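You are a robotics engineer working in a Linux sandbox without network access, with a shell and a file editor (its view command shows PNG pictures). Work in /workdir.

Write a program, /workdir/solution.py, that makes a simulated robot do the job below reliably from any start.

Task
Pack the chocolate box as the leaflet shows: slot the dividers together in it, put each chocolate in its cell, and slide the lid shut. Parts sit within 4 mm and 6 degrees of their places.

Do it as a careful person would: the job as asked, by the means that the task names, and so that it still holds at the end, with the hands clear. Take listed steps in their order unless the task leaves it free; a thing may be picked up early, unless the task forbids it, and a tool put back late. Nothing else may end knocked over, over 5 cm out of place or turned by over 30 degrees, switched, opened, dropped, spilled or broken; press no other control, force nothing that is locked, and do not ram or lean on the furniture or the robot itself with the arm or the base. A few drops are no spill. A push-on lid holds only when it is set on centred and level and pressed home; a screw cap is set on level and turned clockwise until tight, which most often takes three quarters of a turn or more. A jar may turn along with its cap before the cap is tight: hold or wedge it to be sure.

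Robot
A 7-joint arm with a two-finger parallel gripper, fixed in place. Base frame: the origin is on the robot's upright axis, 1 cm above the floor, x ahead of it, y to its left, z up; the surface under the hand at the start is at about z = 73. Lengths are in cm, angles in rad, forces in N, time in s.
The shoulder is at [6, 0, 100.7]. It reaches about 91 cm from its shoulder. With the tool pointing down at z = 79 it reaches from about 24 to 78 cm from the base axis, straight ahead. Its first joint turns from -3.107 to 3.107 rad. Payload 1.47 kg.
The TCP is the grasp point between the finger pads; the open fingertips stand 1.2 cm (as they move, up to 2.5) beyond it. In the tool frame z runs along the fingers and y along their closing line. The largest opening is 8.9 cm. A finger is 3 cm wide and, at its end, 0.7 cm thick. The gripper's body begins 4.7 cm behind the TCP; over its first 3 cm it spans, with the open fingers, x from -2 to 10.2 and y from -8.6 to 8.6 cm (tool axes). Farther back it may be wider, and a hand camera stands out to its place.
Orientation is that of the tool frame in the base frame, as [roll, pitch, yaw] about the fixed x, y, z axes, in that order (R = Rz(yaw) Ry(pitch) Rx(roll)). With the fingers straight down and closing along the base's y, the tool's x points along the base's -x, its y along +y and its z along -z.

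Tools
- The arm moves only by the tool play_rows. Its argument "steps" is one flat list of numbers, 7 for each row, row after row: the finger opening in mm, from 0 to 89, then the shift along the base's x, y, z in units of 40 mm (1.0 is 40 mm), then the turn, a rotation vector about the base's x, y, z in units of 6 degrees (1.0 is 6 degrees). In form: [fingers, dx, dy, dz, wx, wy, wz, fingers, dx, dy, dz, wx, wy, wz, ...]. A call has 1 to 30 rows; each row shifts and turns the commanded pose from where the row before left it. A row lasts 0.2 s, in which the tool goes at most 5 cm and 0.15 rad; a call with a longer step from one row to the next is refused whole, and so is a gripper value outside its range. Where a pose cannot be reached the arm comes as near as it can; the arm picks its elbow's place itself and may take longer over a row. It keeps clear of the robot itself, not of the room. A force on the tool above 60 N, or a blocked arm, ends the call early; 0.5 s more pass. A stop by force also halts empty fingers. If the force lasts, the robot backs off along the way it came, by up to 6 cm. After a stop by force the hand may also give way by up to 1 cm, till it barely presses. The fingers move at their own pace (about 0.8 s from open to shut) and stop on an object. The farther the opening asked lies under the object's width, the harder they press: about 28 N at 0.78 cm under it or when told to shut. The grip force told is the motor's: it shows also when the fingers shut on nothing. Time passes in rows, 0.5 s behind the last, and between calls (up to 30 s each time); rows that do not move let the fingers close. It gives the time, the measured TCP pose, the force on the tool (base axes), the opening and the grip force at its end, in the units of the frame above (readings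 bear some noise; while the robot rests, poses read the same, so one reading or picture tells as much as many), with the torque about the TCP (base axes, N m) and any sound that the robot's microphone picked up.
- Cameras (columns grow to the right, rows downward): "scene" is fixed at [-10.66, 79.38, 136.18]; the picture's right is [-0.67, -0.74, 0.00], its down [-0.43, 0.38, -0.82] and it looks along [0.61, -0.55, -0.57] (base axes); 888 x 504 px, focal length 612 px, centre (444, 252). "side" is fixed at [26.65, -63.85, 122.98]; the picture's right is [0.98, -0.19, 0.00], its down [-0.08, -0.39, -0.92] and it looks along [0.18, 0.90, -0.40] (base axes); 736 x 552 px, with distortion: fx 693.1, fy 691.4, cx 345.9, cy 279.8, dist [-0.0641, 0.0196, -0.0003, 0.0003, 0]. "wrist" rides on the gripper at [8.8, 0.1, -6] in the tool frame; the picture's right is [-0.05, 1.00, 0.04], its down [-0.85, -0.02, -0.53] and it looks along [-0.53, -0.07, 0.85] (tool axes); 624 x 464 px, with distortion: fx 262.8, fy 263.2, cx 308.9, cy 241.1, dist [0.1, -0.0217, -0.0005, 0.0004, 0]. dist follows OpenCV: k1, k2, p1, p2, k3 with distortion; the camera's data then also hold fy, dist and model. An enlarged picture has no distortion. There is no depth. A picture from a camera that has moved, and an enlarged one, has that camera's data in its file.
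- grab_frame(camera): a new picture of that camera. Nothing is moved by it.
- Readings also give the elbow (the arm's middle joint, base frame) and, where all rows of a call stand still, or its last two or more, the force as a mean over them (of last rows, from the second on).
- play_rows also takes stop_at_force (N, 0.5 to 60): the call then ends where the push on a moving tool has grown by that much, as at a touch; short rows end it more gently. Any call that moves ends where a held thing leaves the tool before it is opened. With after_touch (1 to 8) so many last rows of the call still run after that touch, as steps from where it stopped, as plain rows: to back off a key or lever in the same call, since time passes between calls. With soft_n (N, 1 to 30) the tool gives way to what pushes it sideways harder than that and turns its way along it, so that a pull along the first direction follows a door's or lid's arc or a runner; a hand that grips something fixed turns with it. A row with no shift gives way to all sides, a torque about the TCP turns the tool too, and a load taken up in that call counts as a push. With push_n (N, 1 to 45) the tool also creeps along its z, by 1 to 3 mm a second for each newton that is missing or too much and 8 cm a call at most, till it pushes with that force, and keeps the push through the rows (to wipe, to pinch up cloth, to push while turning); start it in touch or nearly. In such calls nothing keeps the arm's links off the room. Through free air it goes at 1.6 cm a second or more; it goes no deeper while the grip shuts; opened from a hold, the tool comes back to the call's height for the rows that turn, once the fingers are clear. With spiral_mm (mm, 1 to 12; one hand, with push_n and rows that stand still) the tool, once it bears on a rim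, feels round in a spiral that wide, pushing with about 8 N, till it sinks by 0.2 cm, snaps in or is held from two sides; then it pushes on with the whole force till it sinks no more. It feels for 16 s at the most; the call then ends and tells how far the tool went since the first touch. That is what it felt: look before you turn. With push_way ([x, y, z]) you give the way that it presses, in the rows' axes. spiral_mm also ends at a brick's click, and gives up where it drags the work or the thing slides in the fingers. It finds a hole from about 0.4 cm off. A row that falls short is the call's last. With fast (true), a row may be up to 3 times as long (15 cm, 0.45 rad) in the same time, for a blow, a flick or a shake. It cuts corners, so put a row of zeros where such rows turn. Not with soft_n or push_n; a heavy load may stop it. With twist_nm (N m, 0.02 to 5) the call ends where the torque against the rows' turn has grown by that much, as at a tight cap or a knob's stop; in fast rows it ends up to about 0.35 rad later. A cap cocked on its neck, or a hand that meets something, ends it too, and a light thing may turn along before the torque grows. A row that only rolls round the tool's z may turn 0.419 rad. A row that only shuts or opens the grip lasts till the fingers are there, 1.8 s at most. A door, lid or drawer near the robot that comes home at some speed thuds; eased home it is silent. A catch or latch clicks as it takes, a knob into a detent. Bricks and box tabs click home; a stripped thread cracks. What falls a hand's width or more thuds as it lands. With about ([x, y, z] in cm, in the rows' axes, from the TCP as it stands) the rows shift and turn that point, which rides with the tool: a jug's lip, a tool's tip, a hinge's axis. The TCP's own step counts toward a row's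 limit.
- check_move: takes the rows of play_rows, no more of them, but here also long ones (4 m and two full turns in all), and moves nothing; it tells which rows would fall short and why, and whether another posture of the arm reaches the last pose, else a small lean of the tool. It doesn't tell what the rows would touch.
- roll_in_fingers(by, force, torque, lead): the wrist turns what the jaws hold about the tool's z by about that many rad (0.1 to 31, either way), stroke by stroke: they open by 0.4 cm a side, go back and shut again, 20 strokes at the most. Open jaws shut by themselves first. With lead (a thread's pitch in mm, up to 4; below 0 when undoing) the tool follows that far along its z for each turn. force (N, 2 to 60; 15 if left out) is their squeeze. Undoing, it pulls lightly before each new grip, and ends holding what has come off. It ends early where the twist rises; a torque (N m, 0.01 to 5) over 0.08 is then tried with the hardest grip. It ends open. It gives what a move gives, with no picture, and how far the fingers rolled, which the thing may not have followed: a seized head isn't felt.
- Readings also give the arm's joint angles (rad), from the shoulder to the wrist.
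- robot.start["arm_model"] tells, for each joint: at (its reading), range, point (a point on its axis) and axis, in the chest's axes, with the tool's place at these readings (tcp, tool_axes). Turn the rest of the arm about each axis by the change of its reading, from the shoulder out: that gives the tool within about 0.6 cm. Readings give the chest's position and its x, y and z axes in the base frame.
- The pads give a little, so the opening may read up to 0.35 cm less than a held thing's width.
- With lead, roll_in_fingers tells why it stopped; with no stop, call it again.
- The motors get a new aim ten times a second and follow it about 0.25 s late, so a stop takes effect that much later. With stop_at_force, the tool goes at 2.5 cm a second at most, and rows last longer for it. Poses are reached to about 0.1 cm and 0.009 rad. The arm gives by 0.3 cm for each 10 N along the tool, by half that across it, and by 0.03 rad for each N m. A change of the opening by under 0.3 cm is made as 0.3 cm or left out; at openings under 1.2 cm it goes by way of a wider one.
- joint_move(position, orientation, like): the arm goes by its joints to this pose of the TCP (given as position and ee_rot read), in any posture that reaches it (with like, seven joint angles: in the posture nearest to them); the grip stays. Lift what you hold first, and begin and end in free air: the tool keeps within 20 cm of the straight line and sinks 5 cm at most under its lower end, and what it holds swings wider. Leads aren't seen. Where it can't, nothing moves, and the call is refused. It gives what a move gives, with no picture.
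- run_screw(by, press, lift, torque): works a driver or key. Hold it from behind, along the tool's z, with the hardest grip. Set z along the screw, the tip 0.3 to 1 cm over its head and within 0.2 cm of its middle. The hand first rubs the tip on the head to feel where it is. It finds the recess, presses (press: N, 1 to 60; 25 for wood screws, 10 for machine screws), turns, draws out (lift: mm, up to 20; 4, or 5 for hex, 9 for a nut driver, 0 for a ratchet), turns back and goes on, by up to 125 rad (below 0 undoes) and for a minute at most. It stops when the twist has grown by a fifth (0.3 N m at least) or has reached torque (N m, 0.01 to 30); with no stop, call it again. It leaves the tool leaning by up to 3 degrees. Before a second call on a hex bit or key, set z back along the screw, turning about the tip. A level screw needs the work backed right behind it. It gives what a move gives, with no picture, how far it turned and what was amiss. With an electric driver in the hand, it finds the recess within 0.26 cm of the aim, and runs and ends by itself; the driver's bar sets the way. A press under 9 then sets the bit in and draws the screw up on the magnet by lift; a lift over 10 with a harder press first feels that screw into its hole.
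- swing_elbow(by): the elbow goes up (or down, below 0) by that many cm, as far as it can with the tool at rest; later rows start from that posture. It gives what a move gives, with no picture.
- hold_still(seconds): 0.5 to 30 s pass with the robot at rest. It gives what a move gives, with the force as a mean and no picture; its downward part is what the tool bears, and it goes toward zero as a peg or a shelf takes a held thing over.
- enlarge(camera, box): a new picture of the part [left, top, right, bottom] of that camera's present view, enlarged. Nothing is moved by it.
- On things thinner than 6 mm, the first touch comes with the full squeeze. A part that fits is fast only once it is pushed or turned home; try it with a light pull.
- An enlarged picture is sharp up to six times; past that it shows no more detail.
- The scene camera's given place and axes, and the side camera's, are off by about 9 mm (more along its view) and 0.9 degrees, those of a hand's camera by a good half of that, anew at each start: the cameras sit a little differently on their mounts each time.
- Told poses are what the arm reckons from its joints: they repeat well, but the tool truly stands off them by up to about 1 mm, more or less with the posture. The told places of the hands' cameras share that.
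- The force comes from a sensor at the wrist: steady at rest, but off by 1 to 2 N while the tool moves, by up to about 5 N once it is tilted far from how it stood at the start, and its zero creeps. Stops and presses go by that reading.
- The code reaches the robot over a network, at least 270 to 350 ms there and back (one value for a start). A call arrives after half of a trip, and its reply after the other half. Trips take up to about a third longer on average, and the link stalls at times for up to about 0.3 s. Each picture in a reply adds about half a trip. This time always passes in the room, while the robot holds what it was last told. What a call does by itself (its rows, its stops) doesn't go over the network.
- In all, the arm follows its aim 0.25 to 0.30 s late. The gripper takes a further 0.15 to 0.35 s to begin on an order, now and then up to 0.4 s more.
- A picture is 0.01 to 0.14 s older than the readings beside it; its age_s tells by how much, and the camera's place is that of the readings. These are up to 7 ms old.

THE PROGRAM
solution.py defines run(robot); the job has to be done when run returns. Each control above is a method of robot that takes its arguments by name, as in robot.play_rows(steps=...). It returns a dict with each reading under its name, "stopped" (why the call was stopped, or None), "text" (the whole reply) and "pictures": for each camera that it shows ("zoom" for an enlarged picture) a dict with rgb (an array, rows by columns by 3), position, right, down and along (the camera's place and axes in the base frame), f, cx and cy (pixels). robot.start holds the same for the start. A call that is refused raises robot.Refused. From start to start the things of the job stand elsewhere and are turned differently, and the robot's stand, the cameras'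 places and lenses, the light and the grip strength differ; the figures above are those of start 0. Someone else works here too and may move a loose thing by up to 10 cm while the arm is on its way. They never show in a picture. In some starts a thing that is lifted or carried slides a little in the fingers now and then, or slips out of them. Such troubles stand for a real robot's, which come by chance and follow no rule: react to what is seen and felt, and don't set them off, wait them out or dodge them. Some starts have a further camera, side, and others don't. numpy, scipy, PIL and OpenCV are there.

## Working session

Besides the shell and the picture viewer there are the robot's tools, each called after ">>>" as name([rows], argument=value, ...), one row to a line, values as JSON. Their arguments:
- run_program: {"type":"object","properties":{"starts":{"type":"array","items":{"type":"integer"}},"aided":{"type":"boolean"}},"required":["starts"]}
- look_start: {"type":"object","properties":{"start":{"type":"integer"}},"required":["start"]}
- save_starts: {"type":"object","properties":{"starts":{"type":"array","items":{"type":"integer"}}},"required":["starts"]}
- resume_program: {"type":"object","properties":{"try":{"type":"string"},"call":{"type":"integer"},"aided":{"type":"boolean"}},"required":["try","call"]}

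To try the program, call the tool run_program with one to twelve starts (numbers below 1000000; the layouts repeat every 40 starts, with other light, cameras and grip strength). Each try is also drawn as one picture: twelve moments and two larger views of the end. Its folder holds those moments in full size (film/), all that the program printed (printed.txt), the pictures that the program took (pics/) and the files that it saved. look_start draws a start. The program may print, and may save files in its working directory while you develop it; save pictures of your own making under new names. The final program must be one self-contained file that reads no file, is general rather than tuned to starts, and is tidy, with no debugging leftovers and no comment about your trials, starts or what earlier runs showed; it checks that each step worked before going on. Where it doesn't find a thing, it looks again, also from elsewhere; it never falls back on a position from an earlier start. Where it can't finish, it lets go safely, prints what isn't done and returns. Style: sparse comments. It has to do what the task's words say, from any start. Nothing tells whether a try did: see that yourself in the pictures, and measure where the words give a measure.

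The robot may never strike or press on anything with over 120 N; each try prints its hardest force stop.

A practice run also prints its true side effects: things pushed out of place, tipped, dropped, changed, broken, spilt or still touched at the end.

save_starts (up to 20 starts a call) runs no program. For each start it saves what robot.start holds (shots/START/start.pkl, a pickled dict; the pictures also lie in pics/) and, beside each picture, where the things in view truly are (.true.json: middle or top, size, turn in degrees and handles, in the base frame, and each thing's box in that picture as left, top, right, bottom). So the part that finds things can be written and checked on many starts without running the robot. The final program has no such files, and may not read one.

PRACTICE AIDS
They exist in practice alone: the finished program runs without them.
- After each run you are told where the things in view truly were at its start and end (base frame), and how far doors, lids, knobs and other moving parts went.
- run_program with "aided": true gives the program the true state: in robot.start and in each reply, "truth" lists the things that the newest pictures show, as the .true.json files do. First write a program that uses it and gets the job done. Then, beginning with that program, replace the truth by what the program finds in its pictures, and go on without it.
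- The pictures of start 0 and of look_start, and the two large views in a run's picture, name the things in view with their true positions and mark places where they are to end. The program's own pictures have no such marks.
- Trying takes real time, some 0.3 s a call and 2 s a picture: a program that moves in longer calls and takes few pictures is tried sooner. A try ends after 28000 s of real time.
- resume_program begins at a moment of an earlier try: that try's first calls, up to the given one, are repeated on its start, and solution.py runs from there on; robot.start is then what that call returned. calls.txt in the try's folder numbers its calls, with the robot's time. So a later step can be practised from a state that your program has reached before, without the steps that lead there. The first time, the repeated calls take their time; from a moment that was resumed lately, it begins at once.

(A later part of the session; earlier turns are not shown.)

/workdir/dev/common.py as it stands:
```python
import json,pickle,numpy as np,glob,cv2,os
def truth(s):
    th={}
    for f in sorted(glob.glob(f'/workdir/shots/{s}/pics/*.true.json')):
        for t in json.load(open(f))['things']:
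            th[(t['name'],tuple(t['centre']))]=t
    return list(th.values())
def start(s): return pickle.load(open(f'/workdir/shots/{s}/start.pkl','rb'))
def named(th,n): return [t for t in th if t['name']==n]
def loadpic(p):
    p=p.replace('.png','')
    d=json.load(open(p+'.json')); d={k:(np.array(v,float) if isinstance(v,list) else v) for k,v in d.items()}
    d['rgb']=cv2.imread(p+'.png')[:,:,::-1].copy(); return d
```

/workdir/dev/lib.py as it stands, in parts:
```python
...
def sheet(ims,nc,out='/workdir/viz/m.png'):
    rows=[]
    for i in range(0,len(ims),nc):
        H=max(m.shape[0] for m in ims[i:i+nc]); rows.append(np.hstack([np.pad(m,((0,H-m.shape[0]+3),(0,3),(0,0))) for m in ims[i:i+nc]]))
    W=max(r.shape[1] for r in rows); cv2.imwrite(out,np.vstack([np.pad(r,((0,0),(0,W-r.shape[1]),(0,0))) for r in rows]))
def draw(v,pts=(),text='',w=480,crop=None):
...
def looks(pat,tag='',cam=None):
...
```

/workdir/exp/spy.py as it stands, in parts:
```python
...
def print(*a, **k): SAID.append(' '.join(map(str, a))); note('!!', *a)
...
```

>>> run_program(starts=[66,67,68,69,70,71,72,73,74,75,76,77], aided=true)

```text
start 66: the program ran to its end; ended at 1119 s after 526 calls; force stops 0; side effects: none; picture: runs/058_start66/film.png
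truly, at the start (base frame, cm): chocolate box middle [28.6, 59.7, 76.9], turned 109.0 degrees; long divider middle [3.3, 78.0, 76.5], turned 57.0 degrees; short divider middle [7.7, 75.8, 76.5], turned -121.0 degrees; short divider middle [9.9, 71.8, 76.5], turned -128.0 degrees; short divider middle [12.8, 70.3, 76.5], turned -122.0 degrees; dark chocolate truffle middle [41.4, 40.8, 76.5], turned -4.0 degrees; gold foil praline middle [44.3, 45.7, 76.7], turned 170.0 degrees; white chocolate praline middle [43.6, 35.7, 76.3], turned 44.0 degrees; red foil praline middle [52.8, 28.8, 76.4], turned -169.0 degrees; white chocolate praline middle [51.2, 40.1, 76.3], turned 32.0 degrees; red foil praline middle [58.6, 32.0, 76.4], turned 46.0 degrees; dark chocolate truffle middle [48.9, 32.0, 76.5], turned -28.0 degrees; gold foil praline middle [55.5, 36.4, 76.7], turned 106.0 degrees; sliding lid middle [62.1, 52.9, 76.8], turned -55.0 degrees; divider block middle [7.9, 75.0, 75.3], turned -33.0 degrees
truly, at the end (base frame, cm): chocolate box middle [31.8, 58.5, 76.9], turned -131.0 degrees; long divider middle [31.8, 58.5, 76.5], turned 49.0 degrees; short divider middle [34.7, 61.8, 76.5], turned -41.0 degrees; short divider middle [31.8, 58.5, 76.5], turned -41.0 degrees; short divider middle [28.8, 55.2, 76.5], turned -41.0 degrees; dark chocolate truffle middle [37.9, 61.8, 76.4], turned 137.0 degrees; gold foil praline middle [34.9, 58.7, 76.5], turned -97.0 degrees; white chocolate praline middle [32.0, 55.4, 76.1], turned 141.0 degrees; red foil praline middle [31.6, 61.7, 76.2], turned -61.0 degrees; white chocolate praline middle [34.5, 65.0, 76.1], turned 84.0 degrees; red foil praline middle [29.1, 52.1, 76.2], turned 109.0 degrees; dark chocolate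 truffle middle [28.6, 58.4, 76.4], turned 105.0 degrees; gold foil praline middle [25.6, 55.0, 76.5], turned -111.0 degrees; sliding lid middle [31.6, 58.3, 79.2], turned -131.0 degrees; chocolate platter middle [48.7, 34.4, 74.9], turned -40.0 degrees; chocolate box leaflet middle [44.4, 85.6, 88.8], turned -33.0 degrees
3 troubles; The box is packed and its lid is shut.

start 67: the program ran to its end; ended at 793 s after 395 calls; force stops 0; side effects: none; picture: runs/058_start67/film.png
truly, at the start (base frame, cm): chocolate box middle [38.2, 53.0, 77.2], turned -87.0 degrees; long divider middle [19.8, 72.3, 76.8], turned 68.0 degrees; short divider middle [22.2, 69.5, 76.8], turned -123.0 degrees; short divider middle [23.7, 68.2, 76.8], turned -118.0 degrees; short divider middle [26.8, 66.5, 76.8], turned 62.0 degrees; dark chocolate truffle middle [55.6, 24.5, 76.8], turned -11.0 degrees; gold foil praline middle [60.7, 17.6, 77.0], turned -26.0 degrees; white chocolate praline middle [48.7, 32.5, 76.6], turned 144.0 degrees; red foil praline middle [53.8, 28.3, 76.7], turned -142.0 degrees; white chocolate praline middle [64.3, 20.0, 76.6], turned 122.0 degrees; red foil praline middle [52.4, 35.2, 76.7], turned 171.0 degrees; dark chocolate truffle middle [59.0, 29.7, 76.8], turned -63.0 degrees; gold foil praline middle [60.8, 24.4, 77.0], turned 70.0 degrees; sliding lid middle [73.1, 31.1, 77.1], turned -173.0 degrees; chocolate platter middle [57.3, 27.0, 75.3], turned -54.0 degrees
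truly, at the end (base frame, cm): chocolate box middle [38.3, 54.2, 77.2], turned -87.0 degrees; long divider middle [38.3, 54.2, 76.7], turned 93.0 degrees; short divider middle [38.1, 58.4, 76.7], turned -177.0 degrees; short divider middle [38.4, 54.2, 76.7], turned -177.0 degrees; short divider middle [38.5, 49.9, 76.7], turned 3.0 degrees; dark chocolate truffle middle [36.3, 51.9, 76.7], turned -112.0 degrees; gold foil praline middle [40.5, 56.4, 76.8], turned -23.0 degrees; white chocolate praline middle [35.9, 60.5, 76.4], turned 55.0 degrees; red foil praline middle [36.1, 56.2, 76.5], turned -180.0 degrees; white chocolate praline middle [40.8, 52.1, 76.4], turned 112.0 degrees; red foil praline middle [41.0, 47.9, 76.5], turned -77.0 degrees; dark chocolate truffle middle [40.3, 60.7, 76.7], turned -50.0 degrees; gold foil praline middle [36.3, 47.7, 76.8], turned 80.0 degrees; sliding lid middle [38.3, 53.8, 79.3], turned -87.0 degrees; divider block middle [22.2, 69.0, 75.7], turned -28.0 degrees; chocolate platter middle [57.3, 27.0, 75.3], turned -54.0 degrees
0 troubles; The box is packed and its lid is shut.

start 68: the program ran to its end; ended at 933 s after 455 calls; force stops 0; side effects: none; picture: runs/058_start68/film.png
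truly, at the start (base frame, cm): chocolate box middle [38.8, 47.3, 77.2], turned 88.0 degrees; long divider middle [15.9, 52.0, 76.9], turned 16.0 degrees; short divider middle [14.7, 47.5, 76.9], turned -147.0 degrees; short divider middle [17.7, 45.3, 76.9], turned -155.0 degrees; short divider middle [18.0, 43.0, 76.9], turned -158.0 degrees; dark chocolate truffle middle [49.9, 14.7, 76.8], turned 119.0 degrees; gold foil praline middle [43.4, 23.3, 77.0], turned -167.0 degrees; white chocolate praline middle [41.2, 14.6, 76.6], turned -94.0 degrees; red foil praline middle [48.6, 8.0, 76.7], turned 85.0 degrees; white chocolate praline middle [48.2, 21.4, 76.6], turned -112.0 degrees; red foil praline middle [54.1, 8.9, 76.7], turned 117.0 degrees; dark chocolate truffle middle [46.8, 12.0, 76.8], turned -160.0 degrees; gold foil praline middle [39.7, 19.9, 77.0], turned 0.0 degrees; sliding lid middle [58.3, 29.3, 77.1], turned -36.0 degrees; divider block middle [15.9, 48.1, 75.7], turned -68.0 degrees; chocolate platter middle [46.7, 15.8, 75.3], turned -53.0 degrees
truly, at the end (base frame, cm): chocolate box middle [39.7, 46.8, 77.2], turned 149.0 degrees; long divider middle [39.7, 46.8, 76.8], turned 149.0 degrees; short divider middle [35.8, 49.1, 76.8], turned -121.0 degrees; short divider middle [43.5, 44.5, 76.8], turned -121.0 degrees; short divider middle [39.7, 46.8, 76.8], turned -121.0 degrees; dark chocolate truffle middle [44.2, 41.4, 76.7], turned -145.0 degrees; gold foil praline middle [35.0, 52.2, 76.8], turned -92.0 degrees; white chocolate praline middle [46.7, 45.4, 76.5], turned -109.0 degrees; red foil praline middle [42.7, 47.7, 76.6], turned 134.0 degrees; white chocolate praline middle [36.5, 46.2, 76.5], turned -88.0 degrees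; red foil praline middle [32.8, 48.2, 76.6], turned 121.0 degrees; dark chocolate truffle middle [39.0, 49.9, 76.7], turned -73.0 degrees; gold foil praline middle [40.3, 43.7, 76.8], turned 22.0 degrees; sliding lid middle [39.4, 47.0, 79.5], turned 149.0 degrees; divider block middle [15.9, 48.1, 75.7], turned -68.0 degrees; chocolate box leaflet middle [58.6, 63.9, 88.2], turned -58.0 degrees
2 troubles; The box is packed and its lid is shut.

start 69: the program ran to its end; ended at 1033 s after 577 calls; force stops 0; side effects: none; picture: runs/058_start69/film.png
truly, at the start (base frame, cm): chocolate box middle [41.5, 34.1, 76.3], turned 126.0 degrees; long divider middle [19.5, 59.4, 76.0], turned 52.0 degrees; short divider middle [23.8, 54.9, 76.0], turned -116.0 degrees; short divider middle [27.2, 53.3, 76.0], turned -116.0 degrees; short divider middle [30.5, 51.7, 76.0], turned -116.0 degrees; dark chocolate truffle middle [42.5, 6.4, 75.9], turned -176.0 degrees; gold foil praline middle [46.1, -1.3, 76.0], turned -117.0 degrees; white chocolate praline middle [45.7, 3.1, 75.6], turned 81.0 degrees; red foil praline middle [51.0, -7.7, 75.7], turned 153.0 degrees; white chocolate praline middle [52.8, 2.1, 75.6], turned -14.0 degrees; red foil praline middle [58.5, -1.8, 75.7], turned -36.0 degrees; dark chocolate truffle middle [50.5, 8.6, 75.9], turned -54.0 degrees; gold foil praline middle [45.9, 9.1, 76.0], turned 147.0 degrees; sliding lid middle [66.5, 17.2, 76.0], turned -72.0 degrees; divider block middle [25.5, 54.1, 74.7], turned -26.0 degrees; chocolate box leaflet middle [53.0, 57.5, 87.7], turned -36.0 degrees
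truly, at the end (base frame, cm): chocolate box middle [44.1, 32.9, 76.3], turned 135.0 degrees; long divider middle [44.0, 32.9, 75.9], turned 135.0 degrees; short divider middle [44.1, 32.9, 75.9], turned -135.0 degrees; short divider middle [40.9, 36.1, 75.9], turned -135.0 degrees; short divider middle [47.3, 29.7, 75.9], turned -135.0 degrees; dark chocolate truffle middle [44.1, 36.3, 75.8], turned -117.0 degrees; gold foil praline middle [40.7, 39.4, 75.9], turned -74.0 degrees; white chocolate praline middle [50.5, 29.9, 75.5], turned 74.0 degrees; red foil praline middle [47.1, 33.0, 75.6], turned -143.0 degrees; white chocolate praline middle [40.8, 33.0, 75.5], turned 34.0 degrees; red foil praline middle [37.5, 36.2, 75.6], turned -36.0 degrees; dark chocolate truffle middle [47.0, 26.5, 75.8], turned 16.0 degrees; gold foil praline middle [43.8, 29.8, 75.9], turned -179.0 degrees; sliding lid middle [43.8, 33.2, 78.6], turned 135.0 degrees; divider block middle [24.3, 54.6, 74.7], turned -24.0 degrees; chocolate box leaflet middle [53.0, 57.5, 87.7], turned -36.0 degrees
1 troubles; The box is packed and its lid is shut.

start 70: the program ran to its end; ended at 865 s after 437 calls; force stops 0; side effects: none; picture: runs/058_start70/film.png
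truly, at the start (base frame, cm): chocolate box middle [38.1, 39.6, 75.8], turned 7.0 degrees; long divider middle [8.5, 55.9, 75.5], turned 37.0 degrees; short divider middle [9.2, 52.7, 75.5], turned -151.0 degrees; short divider middle [10.1, 50.5, 75.5], turned -149.0 degrees; short divider middle [12.0, 47.2, 75.5], turned -149.0 degrees; dark chocolate truffle middle [48.9, 16.1, 75.4], turned 171.0 degrees; gold foil praline middle [49.0, 21.1, 75.6], turned 39.0 degrees; white chocolate praline middle [60.6, 7.7, 75.2], turned -59.0 degrees; red foil praline middle [44.7, 16.0, 75.3], turned -88.0 degrees; white chocolate praline middle [50.6, 9.9, 75.2], turned -79.0 degrees; red foil praline middle [57.3, 12.1, 75.3], turned 121.0 degrees; dark chocolate truffle middle [53.4, 18.1, 75.4], turned -180.0 degrees; gold foil praline middle [52.6, 4.1, 75.6], turned 169.0 degrees; sliding lid middle [64.4, 31.8, 75.7], turned 26.0 degrees; divider block middle [9.1, 52.1, 74.2], turned -59.0 degrees
truly, at the end (base frame, cm): chocolate box middle [37.1, 42.3, 75.8], turned -22.0 degrees; long divider middle [37.1, 42.3, 75.4], turned -22.0 degrees; short divider middle [32.8, 44.1, 75.4], turned 68.0 degrees; short divider middle [37.1, 42.3, 75.4], turned -113.0 degrees; short divider middle [41.3, 40.5, 75.4], turned -113.0 degrees; dark chocolate truffle middle [38.2, 39.3, 75.3], turned -139.0 degrees; gold foil praline middle [42.4, 37.6, 75.4], turned 120.0 degrees; white chocolate praline middle [29.8, 42.8, 75.0], turned -48.0 degrees; red foil praline middle [34.1, 41.0, 75.1], turned -42.0 degrees; white chocolate praline middle [40.0, 43.8, 75.0], turned -27.0 degrees; red foil praline middle [44.4, 42.0, 75.1], turned 132.0 degrees; dark chocolate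 truffle middle [31.6, 47.0, 75.3], turned 99.0 degrees; gold foil praline middle [35.8, 45.3, 75.4], turned -121.0 degrees; sliding lid middle [37.4, 42.1, 78.2], turned -22.0 degrees; chocolate platter middle [52.1, 12.9, 73.8], turned -57.0 degrees; chocolate box leaflet middle [52.3, 63.5, 87.1], turned -46.0 degrees
0 troubles; The box is packed and its lid is shut.

start 71: the program ran to its end; ended at 795 s after 405 calls; force stops 0; side effects: none; picture: runs/058_start71/film.png
truly, at the start (base frame, cm): chocolate box middle [26.8, 33.0, 75.8], turned 152.0 degrees; long divider middle [13.7, 61.2, 75.5], turned 21.0 degrees; short divider middle [13.1, 58.2, 75.5], turned -168.0 degrees; short divider middle [14.0, 56.3, 75.5], turned -161.0 degrees; short divider middle [15.5, 50.4, 74.9], turned -165.0 degrees; dark chocolate truffle middle [46.0, 11.5, 75.5], turned -147.0 degrees; gold foil praline middle [36.8, 16.4, 75.6], turned 63.0 degrees; white chocolate praline middle [40.6, 15.6, 75.2], turned -39.0 degrees; red foil praline middle [50.9, 14.8, 75.3], turned 173.0 degrees; white chocolate praline middle [45.8, 17.3, 75.2], turned 106.0 degrees; red foil praline middle [42.0, 20.3, 75.3], turned -80.0 degrees; dark chocolate truffle middle [56.2, 5.7, 75.5], turned -69.0 degrees; gold foil praline middle [50.1, 6.9, 75.6], turned -24.0 degrees; sliding lid middle [58.0, 20.4, 75.8], turned 123.0 degrees; chocolate platter middle [46.7, 13.1, 74.0], turned -50.0 degrees; lid rest middle [59.4, 19.3, 74.2], turned -41.0 degrees
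truly, at the end (base frame, cm): chocolate box middle [27.7, 32.6, 75.8], turned 152.0 degrees; long divider middle [27.7, 32.6, 75.4], turned -28.0 degrees; short divider middle [27.7, 32.6, 75.4], turned -118.0 degrees; short divider middle [31.6, 30.6, 75.4], turned 62.0 degrees; short divider middle [23.9, 34.6, 75.4], turned 62.0 degrees; dark chocolate truffle middle [32.4, 27.8, 75.3], turned -54.0 degrees; gold foil praline middle [23.0, 37.6, 75.5], turned 152.0 degrees; white chocolate praline middle [34.4, 31.5, 75.1], turned -64.0 degrees; red foil praline middle [21.1, 33.6, 75.2], turned 171.0 degrees; white chocolate praline middle [24.8, 31.6, 75.1], turned 175.0 degrees; red foil praline middle [30.6, 33.7, 75.2], turned -42.0 degrees; dark chocolate truffle middle [26.8, 35.6, 75.3], turned -22.0 degrees; gold foil praline middle [28.6, 29.9, 75.5], turned 38.0 degrees; sliding lid middle [27.4, 32.8, 78.0], turned 152.0 degrees; divider block middle [13.5, 58.0, 74.3], turned -71.0 degrees; chocolate platter middle [46.7, 13.1, 74.0], turned -50.0 degrees
0 troubles; The box is packed and its lid is shut.

start 72: the program ran to its end; ended at 980 s after 486 calls; force stops 0; side effects: none; picture: runs/058_start72/film.png
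truly, at the start (base frame, cm): chocolate box middle [35.8, 31.8, 76.2], turned 80.0 degrees; long divider middle [7.9, 56.1, 75.3], turned 56.0 degrees; short divider middle [10.7, 51.4, 75.9], turned -129.0 degrees; short divider middle [17.8, 48.9, 75.9], turned -128.0 degrees; short divider middle [18.7, 44.8, 75.9], turned -130.0 degrees; dark chocolate truffle middle [47.6, 8.0, 75.8], turned -103.0 degrees; gold foil praline middle [53.1, 1.1, 75.9], turned 66.0 degrees; white chocolate praline middle [49.6, 3.6, 75.6], turned -54.0 degrees; red foil praline middle [57.3, -6.6, 75.7], turned -61.0 degrees; white chocolate praline middle [56.3, 8.3, 75.6], turned 134.0 degrees; red foil praline middle [59.9, -3.3, 75.7], turned 48.0 degrees; dark chocolate truffle middle [51.1, 14.5, 75.8], turned -28.0 degrees; gold foil praline middle [58.9, 4.2, 75.9], turned 28.0 degrees; sliding lid middle [67.5, 17.8, 76.1], turned -66.0 degrees; chocolate platter middle [54.5, 4.1, 74.3], turned -57.0 degrees
truly, at the end (base frame, cm): chocolate box middle [34.0, 28.7, 76.2], turned 89.0 degrees; long divider middle [34.0, 28.7, 75.8], turned 89.0 degrees; short divider middle [34.0, 28.7, 75.8], turned 179.0 degrees; short divider middle [33.8, 24.3, 75.8], turned 179.0 degrees; short divider middle [34.1, 33.1, 75.8], turned 179.0 degrees; dark chocolate truffle middle [36.3, 30.8, 75.7], turned -116.0 degrees; gold foil praline middle [31.7, 26.6, 75.9], turned 75.0 degrees; white chocolate praline middle [31.8, 31.0, 75.5], turned -33.0 degrees; red foil praline middle [36.2, 26.5, 75.6], turned -66.0 degrees; white chocolate praline middle [36.1, 22.3, 75.5], turned -114.0 degrees; red foil praline middle [31.9, 35.2, 75.6], turned -1.0 degrees; dark chocolate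 truffle middle [31.6, 22.2, 75.7], turned 13.0 degrees; gold foil praline middle [36.3, 35.2, 75.9], turned 40.0 degrees; sliding lid middle [34.0, 29.0, 78.5], turned 89.0 degrees; divider block middle [14.2, 50.1, 74.7], turned -43.0 degrees; chocolate box leaflet middle [57.5, 57.1, 86.6], turned -38.0 degrees
1 troubles; The box is packed and its lid is shut.

start 73: the program ran to its end; ended at 802 s after 414 calls; force stops 0; side effects: none; picture: runs/058_start73/film.png
truly, at the start (base frame, cm): chocolate box middle [28.2, 53.8, 76.3], turned 9.0 degrees; long divider middle [3.3, 73.0, 76.0], turned 61.0 degrees; short divider middle [7.9, 66.7, 76.0], turned -122.0 degrees; short divider middle [10.6, 66.6, 76.0], turned -121.0 degrees; short divider middle [13.8, 64.7, 76.0], turned -121.0 degrees; dark chocolate truffle middle [42.9, 26.9, 75.9], turned 103.0 degrees; gold foil praline middle [49.8, 20.3, 76.0], turned -8.0 degrees; white chocolate praline middle [44.8, 22.3, 75.6], turned 87.0 degrees; red foil praline middle [53.8, 17.1, 75.7], turned 92.0 degrees; white chocolate praline middle [48.6, 28.7, 75.6], turned -26.0 degrees; red foil praline middle [58.2, 19.0, 75.7], turned 133.0 degrees; dark chocolate truffle middle [44.2, 33.1, 75.9], turned 74.0 degrees; gold foil praline middle [56.1, 24.4, 76.0], turned -102.0 degrees; sliding lid middle [55.1, 43.7, 76.2], turned -49.0 degrees; divider block middle [9.0, 67.6, 74.8], turned -31.0 degrees
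truly, at the end (base frame, cm): chocolate box middle [27.2, 54.6, 76.3], turned -22.0 degrees; long divider middle [27.2, 54.6, 75.9], turned -22.0 degrees; short divider middle [23.1, 56.2, 75.9], turned -112.0 degrees; short divider middle [27.3, 54.6, 75.9], turned -112.0 degrees; short divider middle [31.5, 52.8, 75.9], turned -112.0 degrees; dark chocolate truffle middle [28.5, 51.5, 75.8], turned 104.0 degrees; gold foil praline middle [32.7, 49.8, 75.9], turned 113.0 degrees; white chocolate praline middle [20.1, 54.9, 75.5], turned 82.0 degrees; red foil praline middle [24.4, 53.2, 75.6], turned 135.0 degrees; white chocolate praline middle [30.2, 55.9, 75.5], turned 12.0 degrees; red foil praline middle [34.4, 54.5, 75.6], turned 137.0 degrees; dark chocolate truffle middle [21.8, 59.2, 75.8], turned 150.0 degrees; gold foil praline middle [26.0, 57.6, 75.9], turned -68.0 degrees; sliding lid middle [27.6, 54.4, 78.7], turned -22.0 degrees; lid rest middle [59.3, 42.3, 74.6], turned -20.0 degrees; chocolate platter middle [50.7, 24.1, 74.3], turned -42.0 degrees
0 troubles; The box is packed and its lid is shut.

start 74: the program ran to its end; ended at 1760 s after 1115 calls; force stops 0; side effects: none; picture: runs/058_start74/film.png
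truly, at the start (base frame, cm): chocolate box middle [49.5, 31.5, 77.0], turned -158.0 degrees; long divider middle [23.2, 53.9, 76.6], turned 81.0 degrees; short divider middle [28.2, 53.0, 76.6], turned -99.0 degrees; short divider middle [31.7, 52.4, 76.6], turned -99.0 degrees; short divider middle [35.2, 51.8, 76.6], turned -99.0 degrees; dark chocolate truffle middle [57.0, -1.0, 76.6], turned 94.0 degrees; gold foil praline middle [45.7, 7.1, 76.7], turned 37.0 degrees; white chocolate praline middle [49.5, 3.7, 76.4], turned 130.0 degrees; red foil praline middle [57.3, -6.1, 76.5], turned -69.0 degrees; white chocolate praline middle [56.0, 6.7, 76.4], turned -48.0 degrees; red foil praline middle [62.1, -6.3, 76.5], turned -4.0 degrees; dark chocolate truffle middle [53.3, 12.0, 76.6], turned 159.0 degrees; gold foil praline middle [53.0, -1.3, 76.7], turned -140.0 degrees; sliding lid middle [62.8, 15.6, 76.9], turned 118.0 degrees; divider block middle [29.9, 52.7, 75.5], turned -9.0 degrees
truly, at the end (base frame, cm): chocolate box middle [49.2, 29.4, 77.0], turned -174.0 degrees; long divider middle [49.2, 29.4, 76.5], turned 6.0 degrees; short divider middle [47.0, 28.5, 77.7], turned -84.0 degrees; short divider middle [31.6, 52.2, 76.6], turned -96.0 degrees; short divider middle [44.9, 29.0, 76.5], turned -84.0 degrees; dark chocolate truffle middle [57.0, -1.0, 76.6], turned 94.0 degrees; gold foil praline middle [45.7, 7.1, 76.7], turned 37.0 degrees; white chocolate praline middle [49.5, 3.7, 76.4], turned 130.0 degrees; red foil praline middle [57.3, -6.1, 76.5], turned -69.0 degrees; white chocolate praline middle [56.0, 6.7, 76.4], turned -48.0 degrees; red foil praline middle [62.1, -6.3, 76.5], turned -4.0 degrees; dark chocolate truffle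 middle [53.3, 12.0, 76.6], turned 159.0 degrees; gold foil praline middle [53.0, -1.3, 76.7], turned -140.0 degrees; sliding lid middle [62.8, 15.6, 76.9], turned 118.0 degrees; lid rest middle [61.6, 17.4, 75.4], turned -76.0 degrees; chocolate platter middle [54.4, 1.5, 75.1], turned -57.0 degrees
10 troubles; Not done from this step on. Short divider 2: it did not work after several attempts.

start 75: the program ran to its end; ended at 1079 s after 600 calls; force stops 0; side effects: none; picture: runs/058_start75/film.png
truly, at the start (base frame, cm): chocolate box middle [45.7, 31.6, 76.0], turned 38.0 degrees; long divider middle [41.5, 57.8, 75.6], turned -5.0 degrees; short divider middle [43.2, 50.6, 75.7], turned 163.0 degrees; short divider middle [43.9, 48.2, 75.7], turned 168.0 degrees; short divider middle [43.8, 45.8, 75.7], turned 166.0 degrees; dark chocolate truffle middle [43.2, 10.1, 75.6], turned 141.0 degrees; gold foil praline middle [46.6, -1.7, 75.7], turned -100.0 degrees; white chocolate praline middle [43.2, 3.4, 75.4], turned 159.0 degrees; red foil praline middle [49.2, 7.5, 75.5], turned -47.0 degrees; white chocolate praline middle [45.1, -11.7, 75.4], turned -123.0 degrees; red foil praline middle [51.4, 1.7, 75.5], turned 166.0 degrees; dark chocolate truffle middle [50.5, -8.5, 75.6], turned 60.0 degrees; gold foil praline middle [50.6, -2.6, 75.7], turned -9.0 degrees; sliding lid middle [79.3, 3.9, 75.7], turned 48.0 degrees; divider block middle [44.3, 50.0, 74.5], turned -102.0 degrees; chocolate platter middle [48.4, 0.0, 74.1], turned -83.0 degrees
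truly, at the end (base frame, cm): chocolate box middle [46.1, 20.4, 76.0], turned 103.0 degrees; long divider middle [46.1, 20.4, 75.6], turned -77.0 degrees; short divider middle [46.1, 20.4, 75.6], turned -166.0 degrees; short divider middle [47.2, 16.2, 75.6], turned -167.0 degrees; short divider middle [45.1, 24.7, 75.6], turned 13.0 degrees; dark chocolate truffle middle [48.0, 22.9, 75.5], turned 140.0 degrees; gold foil praline middle [44.4, 17.7, 75.6], turned -88.0 degrees; white chocolate praline middle [49.7, 14.7, 75.2], turned -53.0 degrees; red foil praline middle [42.6, 26.2, 75.3], turned -94.0 degrees; white chocolate praline middle [43.6, 21.8, 75.2], turned -94.0 degrees; red foil praline middle [48.9, 18.7, 75.3], turned -179.0 degrees; dark chocolate truffle middle [45.6, 13.5, 75.5], turned 150.0 degrees; gold foil praline middle [46.8, 27.3, 75.6], turned 21.0 degrees; sliding lid middle [46.1, 20.8, 78.2], turned 103.0 degrees; divider block middle [44.3, 50.0, 74.5], turned -102.0 degrees; chocolate platter middle [48.7, -1.4, 74.1], turned -81.0 degrees
1 troubles; The box is packed and its lid is shut.

start 76: the program ran to its end; ended at 843 s after 421 calls; force stops 0; side effects: none; picture: runs/058_start76/film.png
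truly, at the start (base frame, cm): chocolate box middle [18.3, 40.8, 76.9], turned 2.0 degrees; long divider middle [-0.7, 72.4, 76.5], turned 23.0 degrees; short divider middle [-2.5, 68.2, 76.5], turned -173.0 degrees; short divider middle [0.7, 63.3, 76.5], turned -166.0 degrees; short divider middle [1.5, 59.8, 76.5], turned 14.0 degrees; dark chocolate truffle middle [32.2, 23.2, 76.5], turned 88.0 degrees; gold foil praline middle [40.9, 18.4, 76.6], turned -22.0 degrees; white chocolate praline middle [36.9, 23.4, 76.2], turned 110.0 degrees; red foil praline middle [49.1, 14.7, 76.3], turned -13.0 degrees; white chocolate praline middle [37.9, 28.0, 76.2], turned -142.0 degrees; red foil praline middle [51.2, 19.7, 76.3], turned 162.0 degrees; dark chocolate truffle middle [32.4, 30.1, 76.5], turned 2.0 degrees; gold foil praline middle [43.8, 24.9, 76.6], turned 2.0 degrees; sliding lid middle [45.8, 45.5, 76.4], turned -8.0 degrees; chocolate platter middle [41.6, 23.6, 74.9], turned -29.0 degrees
truly, at the end (base frame, cm): chocolate box middle [17.5, 40.9, 76.9], turned 3.0 degrees; long divider middle [17.5, 40.9, 76.4], turned -177.0 degrees; short divider middle [13.0, 40.7, 76.4], turned -87.0 degrees; short divider middle [21.9, 41.2, 76.4], turned 93.0 degrees; short divider middle [17.5, 40.9, 76.4], turned -87.0 degrees; dark chocolate truffle middle [19.8, 38.8, 76.4], turned 151.0 degrees; gold foil praline middle [15.2, 43.2, 76.5], turned 41.0 degrees; white chocolate praline middle [11.0, 38.3, 76.1], turned 127.0 degrees; red foil praline middle [24.0, 43.8, 76.2], turned 14.0 degrees; white chocolate praline middle [19.7, 43.5, 76.1], turned -92.0 degrees; red foil praline middle [15.4, 38.6, 76.2], turned -134.0 degrees; dark chocolate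 truffle middle [10.4, 42.5, 76.4], turned -78.0 degrees; gold foil praline middle [24.2, 39.0, 76.5], turned 109.0 degrees; sliding lid middle [17.8, 40.9, 79.2], turned 3.0 degrees; chocolate platter middle [41.6, 23.6, 74.9], turned -29.0 degrees; lid rest middle [44.8, 43.9, 75.2], turned -73.0 degrees
0 troubles; The box is packed and its lid is shut.

start 77: the program ran to its end; ended at 882 s after 436 calls; force stops 0; side effects: none; picture: runs/058_start77/film.png
truly, at the start (base frame, cm): chocolate box middle [21.3, 50.5, 75.7], turned -137.0 degrees; long divider middle [3.3, 62.3, 75.4], turned 70.0 degrees; short divider middle [6.4, 61.1, 75.4], turned -117.0 degrees; short divider middle [12.7, 59.7, 75.4], turned -115.0 degrees; short divider middle [15.3, 56.4, 75.4], turned -124.0 degrees; dark chocolate truffle middle [51.7, 15.8, 75.4], turned 96.0 degrees; gold foil praline middle [35.6, 25.2, 75.5], turned -20.0 degrees; white chocolate praline middle [36.7, 19.0, 75.2], turned -23.0 degrees; red foil praline middle [46.5, 21.5, 75.3], turned -138.0 degrees; white chocolate praline middle [39.5, 21.9, 75.2], turned 74.0 degrees; red foil praline middle [43.0, 12.6, 75.3], turned 123.0 degrees; dark chocolate truffle middle [31.7, 22.7, 75.4], turned 50.0 degrees; gold foil praline middle [48.6, 10.3, 75.5], turned -108.0 degrees; sliding lid middle [44.8, 34.9, 75.7], turned -91.0 degrees; lid rest middle [45.2, 33.8, 74.1], turned -43.0 degrees; chocolate platter middle [41.4, 19.0, 73.9], turned -33.0 degrees
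truly, at the end (base frame, cm): chocolate box middle [22.3, 51.3, 75.7], turned -136.0 degrees; long divider middle [22.3, 51.3, 75.3], turned 44.0 degrees; short divider middle [19.2, 48.4, 75.3], turned 134.0 degrees; short divider middle [22.3, 51.3, 75.3], turned 134.0 degrees; short divider middle [25.3, 54.3, 75.3], turned 134.0 degrees; dark chocolate truffle middle [19.4, 51.5, 75.2], turned 29.0 degrees; gold foil praline middle [25.3, 51.3, 75.4], turned -124.0 degrees; white chocolate praline middle [25.6, 57.5, 75.0], turned 38.0 degrees; red foil praline middle [19.2, 45.4, 75.1], turned -82.0 degrees; white chocolate praline middle [22.4, 48.1, 75.0], turned -80.0 degrees; red foil praline middle [22.1, 54.3, 75.1], turned 62.0 degrees; dark chocolate truffle middle [28.2, 54.1, 75.2], turned 175.0 degrees; gold foil praline middle [16.2, 48.4, 75.4], turned -123.0 degrees; sliding lid middle [22.0, 51.1, 77.9], turned -136.0 degrees; divider block middle [10.0, 60.9, 74.2], turned -28.0 degrees; chocolate box leaflet middle [38.7, 67.8, 86.1], turned -37.0 degrees
1 troubles; The box is packed and its lid is shut.
```

```bash
cd /workdir/dev && python judge.py 058
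```

```text
058_start66 OK  div 0.11/0 choc 0.22/0 lid 0.04/0
     #344 dragged [-8.71 -8.25 -0.000] [1.70 1.50 3.70] None
     #364 !! The lid: the lid does not sit right in the fingers.
     #393 !! The lid: the lid does not sit right in the fingers.
     #419 !! The lid: the lid does not sit right in the fingers.
     #430 box searched 1.00 [4.58 -5.91 -0.03]
058_start67 OK  div 0.13/0 choc 0.24/0 lid 0.13/0
058_start68 OK  div 0.09/0 choc 0.25/0 lid 0.05/0
     #126 !! Short divider 2: the part slipped out of the fingers.
     #177 !! Short divider 3: the part slipped out of the fingers.
058_start69 OK  div 0.11/0 choc 0.29/0 lid 0.11/0
     #89 blocked [-0.09 -0.008 3.22] [-0.20 -0.10 1.50]
     #111 blocked [0.05 0.02 3.24] [-0.50 0.30 0.90]
     #126 blocked [-0.008 0.018 3.09] [-0.20 0.000 0.80]
     #139 blocked [-0.04 0.017 3.13] [0.000 -0.40 1.70]
     #155 blocked [0.06 0.10 3.10] [-0.20 0.000 1.10]
058_start70 OK  div 0.11/1 choc 0.20/0 lid 0.09/0
     #132 blocked [-0.05 0.003 4.03] [-0.50 -0.20 -0.70]
058_start71 OK  div 0.11/0 choc 0.28/0 lid 0.07/0
058_start72 OK  div 0.14/0 choc 0.15/0 lid 0.06/0
     #272 !! Chocolate 5 (gold): the part slipped out of the fingers.
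058_start73 OK  div 0.15/0 choc 0.28/0 lid 0.15/0
058_start74 BAD div 6.73/90 choc 38.44/0 lid 19.70/67
     #142 blocked [-0.005 0.006 1.74] [0.10 0.50 1.70]
     #157 blocked [0.08 -0.03 2.07] [0.10 0.80 1.90]
     #172 blocked [0.07 -0.05 1.36] [0.000 0.60 2.20]
     #191 blocked [0.09 0.015 1.38] [0.20 0.10 1.30]
     #210 blocked [-0.003 0.05 1.33] [0.60 1.10 1.70]
058_start75 OK  div 0.14/0 choc 0.32/0 lid 0.13/0
     #265 !! Chocolate 4 (dark): the chocolate is not seen where it was.
     #488 !! lid blocked 0.03 0.62 True
     #530 !! lid blocked 0.13 0.11 False
058_start76 BAD div 0.10/0 choc 0.48/0 lid 0.03/0
058_start77 OK  div 0.08/0 choc 0.28/0 lid 0.08/0
     #197 !! Chocolate 2 (white): the part slipped out of the fingers.
```

```bash
cd /workdir; cat > dev/r.sh <<'E'
awk -v a=$2 -v b=$3 '{n=substr($1,2)+0; if (n>=a && n<=b) print}' /workdir/runs/$1/notes.txt | grep -v -E " at \[|aligned|${4:-zzzz}" | cut -c1-150
E
bash dev/r.sh 058_start74 15 175; cd dev;  cat > t_x.py <<'E'
from lib import *
Ls=[l for l in looks('058_start74',cam='wrist') if 105<l.call<150]
for l in Ls: print(l.call,l.tags[1:3],[(t['name'][:5],t['centre'],t['tilt'],t['yaw']) for t in l.truth if 'divider' in t['name'][3:] or t['name']=='chocolate box'])
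sheet([draw(l.view,text=l.call,w=500) for l in Ls][-6:],3)
E
python t_x.py
```

```text
#18 calibration 0.95 18.27 [49.44 31.42 74.70] -157.84 [0.20 0.25 0.21]
#23 touch [0.008 0.015 0.05] 5.20
#23 recalibration 0.96 18.26 [49.44 31.42 74.71] [0.20 0.26 0.20]
#28 box 0.99 [0.006 0.002 0.012]
#28 moving box [-0.006 -0.002 -0.012] -19.98 0.70
#30 box 0.97 [0.016 0.02 0.019]
#32 took 0.75 0.70 25.50 [-0.006 0.004 0.04]
#39 box 1.00 [0.10 -0.006 -0.02]
#45 dividers 4 []
#45 grip [-2.14 0.000 1.34] 0.000 0 1.30
#47 hover 1.00
#50 took 0.29 0.28 22.80 [0.03 -0.03 0.008]
#54 box 0.99 [-0.000 0.013 0.018]
#56 in hand 1.00 [0.006 0.001 0.03] [-0.000 -0.010 0.004]
#62 lower 4.20 [0.004 0.04 3.42] -0.10
#70 lower 2.80 [-0.016 -0.03 2.11] -0.10
#73 lower 1.40 [0.02 0.014 0.86] 0.30
#74 gap [-0.04 0.06 0.03] [0.000 0.40 2.10]
#78 box 1.00 [0.017 -0.03 0.06]
#78 The long divider 0.97 0.16 0.003
#82 dividers 3 []
#82 grip [-2.05 0.000 1.34] 0.000 0 1.30
#84 hover 0.92
#86 took 0.29 0.28 23.20 [-0.10 0.05 0.05]
#90 box 1.00 [-0.015 -0.03 -0.016]
#92 in hand 1.00 [-0.26 0.07 -0.54] [0.000 0.07 0.007]
#96 lower 4.20 [-0.08 0.02 3.39] 0.000
#102 lower 2.80 [0.05 -0.03 2.13] -0.50
#105 lower 1.40 [-0.003 0.04 0.87] 0.20
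#106 gap [-0.04 -0.007 0.37] [-0.50 -0.40 1.90]
#110 box 0.99 [-0.12 0.09 -0.06]
#110 Short divider 1 0.07 0.75 0.15
#114 dividers 2 []
#114 grip [-2.05 0.000 1.34] 0.000 0 1.30
#116 hover 1.00
#119 took 0.29 0.28 23.00 [0.014 0.018 -0.010]
#123 box 0.98 [0.04 0.16 0.05]
#125 in hand 0.60 [0.34 -0.06 -1.36] [0.001 0.37 0.003]
#133 lower 4.20 [0.05 -0.03 3.39] 0.10
#140 lower 2.80 [-0.05 -0.03 2.16] 0.20
#142 blocked [-0.005 0.006 1.74] [0.10 0.50 1.70]
#144 box 0.99 [0.09 -0.30 0.001]
#146 in hand 0.52 [0.09 0.011 -1.03] [0.000 0.10 0.002]
#150 lower 4.20 [0.03 0.014 3.49] 0.000
#155 lower 2.80 [0.07 -0.006 2.17] 0.40
#157 blocked [0.08 -0.03 2.07] [0.10 0.80 1.90]
#159 box 0.98 [-0.011 -0.11 -0.013]
#161 in hand 0.52 [0.07 0.009 -0.68] [0.000 -0.04 -0.004]
#165 lower 4.20 [-0.03 0.08 3.45] -0.10
#170 lower 2.80 [-0.02 -0.013 2.16] 0.10
#172 blocked [0.07 -0.05 1.36] [0.000 0.60 2.20]
#174 box 1.00 [-0.011 -0.02 -0.012]
110 ['Bench.look_at_box', 'Divider.done'] [('choco', [49.5, 31.5, 77.0], 0, -178.0), ('long ', [49.4, 31.5, 76.5], 0, 2.0), ('short', [28.0, 53.0, 76.6], 0, -99.0), ('short', [31.6, 52.4, 76.6], 0, -99.0), ('short', [45.0, 31.6, 78.4], 29, -88.0)]
112 ['Eyes.look_twice', 'DividerStock.look'] [('choco', [49.5, 31.5, 77.0], 0, -178.0), ('long ', [49.4, 31.5, 76.5], 0, 2.0), ('short', [28.0, 53.0, 76.6], 0, -99.0), ('short', [31.6, 52.4, 76.6], 0, -99.0), ('short', [45.0, 31.6, 78.4], 29, -88.0)]
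114 ['Eyes.look_twice', 'DividerStock.look'] [('choco', [49.5, 31.5, 77.0], 0, -178.0), ('long ', [49.4, 31.5, 76.5], 0, 2.0), ('short', [28.0, 53.0, 76.6], 0, -99.0), ('short', [31.6, 52.4, 76.6], 0, -99.0), ('short', [45.0, 31.6, 78.4], 29, -88.0)]
116 ['Divider.act', 'Step.run'] [('choco', [49.5, 31.5, 77.0], 0, -178.0), ('long ', [49.4, 31.5, 76.5], 0, 2.0), ('short', [28.0, 53.0, 76.6], 0, -99.0), ('short', [31.6, 52.4, 76.6], 0, -99.0), ('short', [45.0, 31.6, 78.4], 29, -88.0)]
123 ['Bench.carry_to_box', 'Divider.insert'] [('choco', [49.5, 31.7, 77.0], 0, -178.0), ('long ', [49.6, 31.7, 76.5], 0, 1.0), ('short', [45.2, 31.4, 81.2], 3, -88.0), ('short', [31.6, 52.4, 76.6], 0, -99.0), ('short', [45.3, 31.7, 78.4], 30, -91.0)]
144 ['Bench.carry_to_box', 'Divider.insert'] [('choco', [49.6, 31.4, 77.0], 0, -178.0), ('long ', [49.7, 31.4, 76.5], 0, 2.0), ('short', [45.2, 31.2, 82.4], 24, -88.0), ('short', [31.6, 52.4, 76.6], 0, -99.0), ('short', [45.4, 31.4, 78.4], 29, -89.0)]
```

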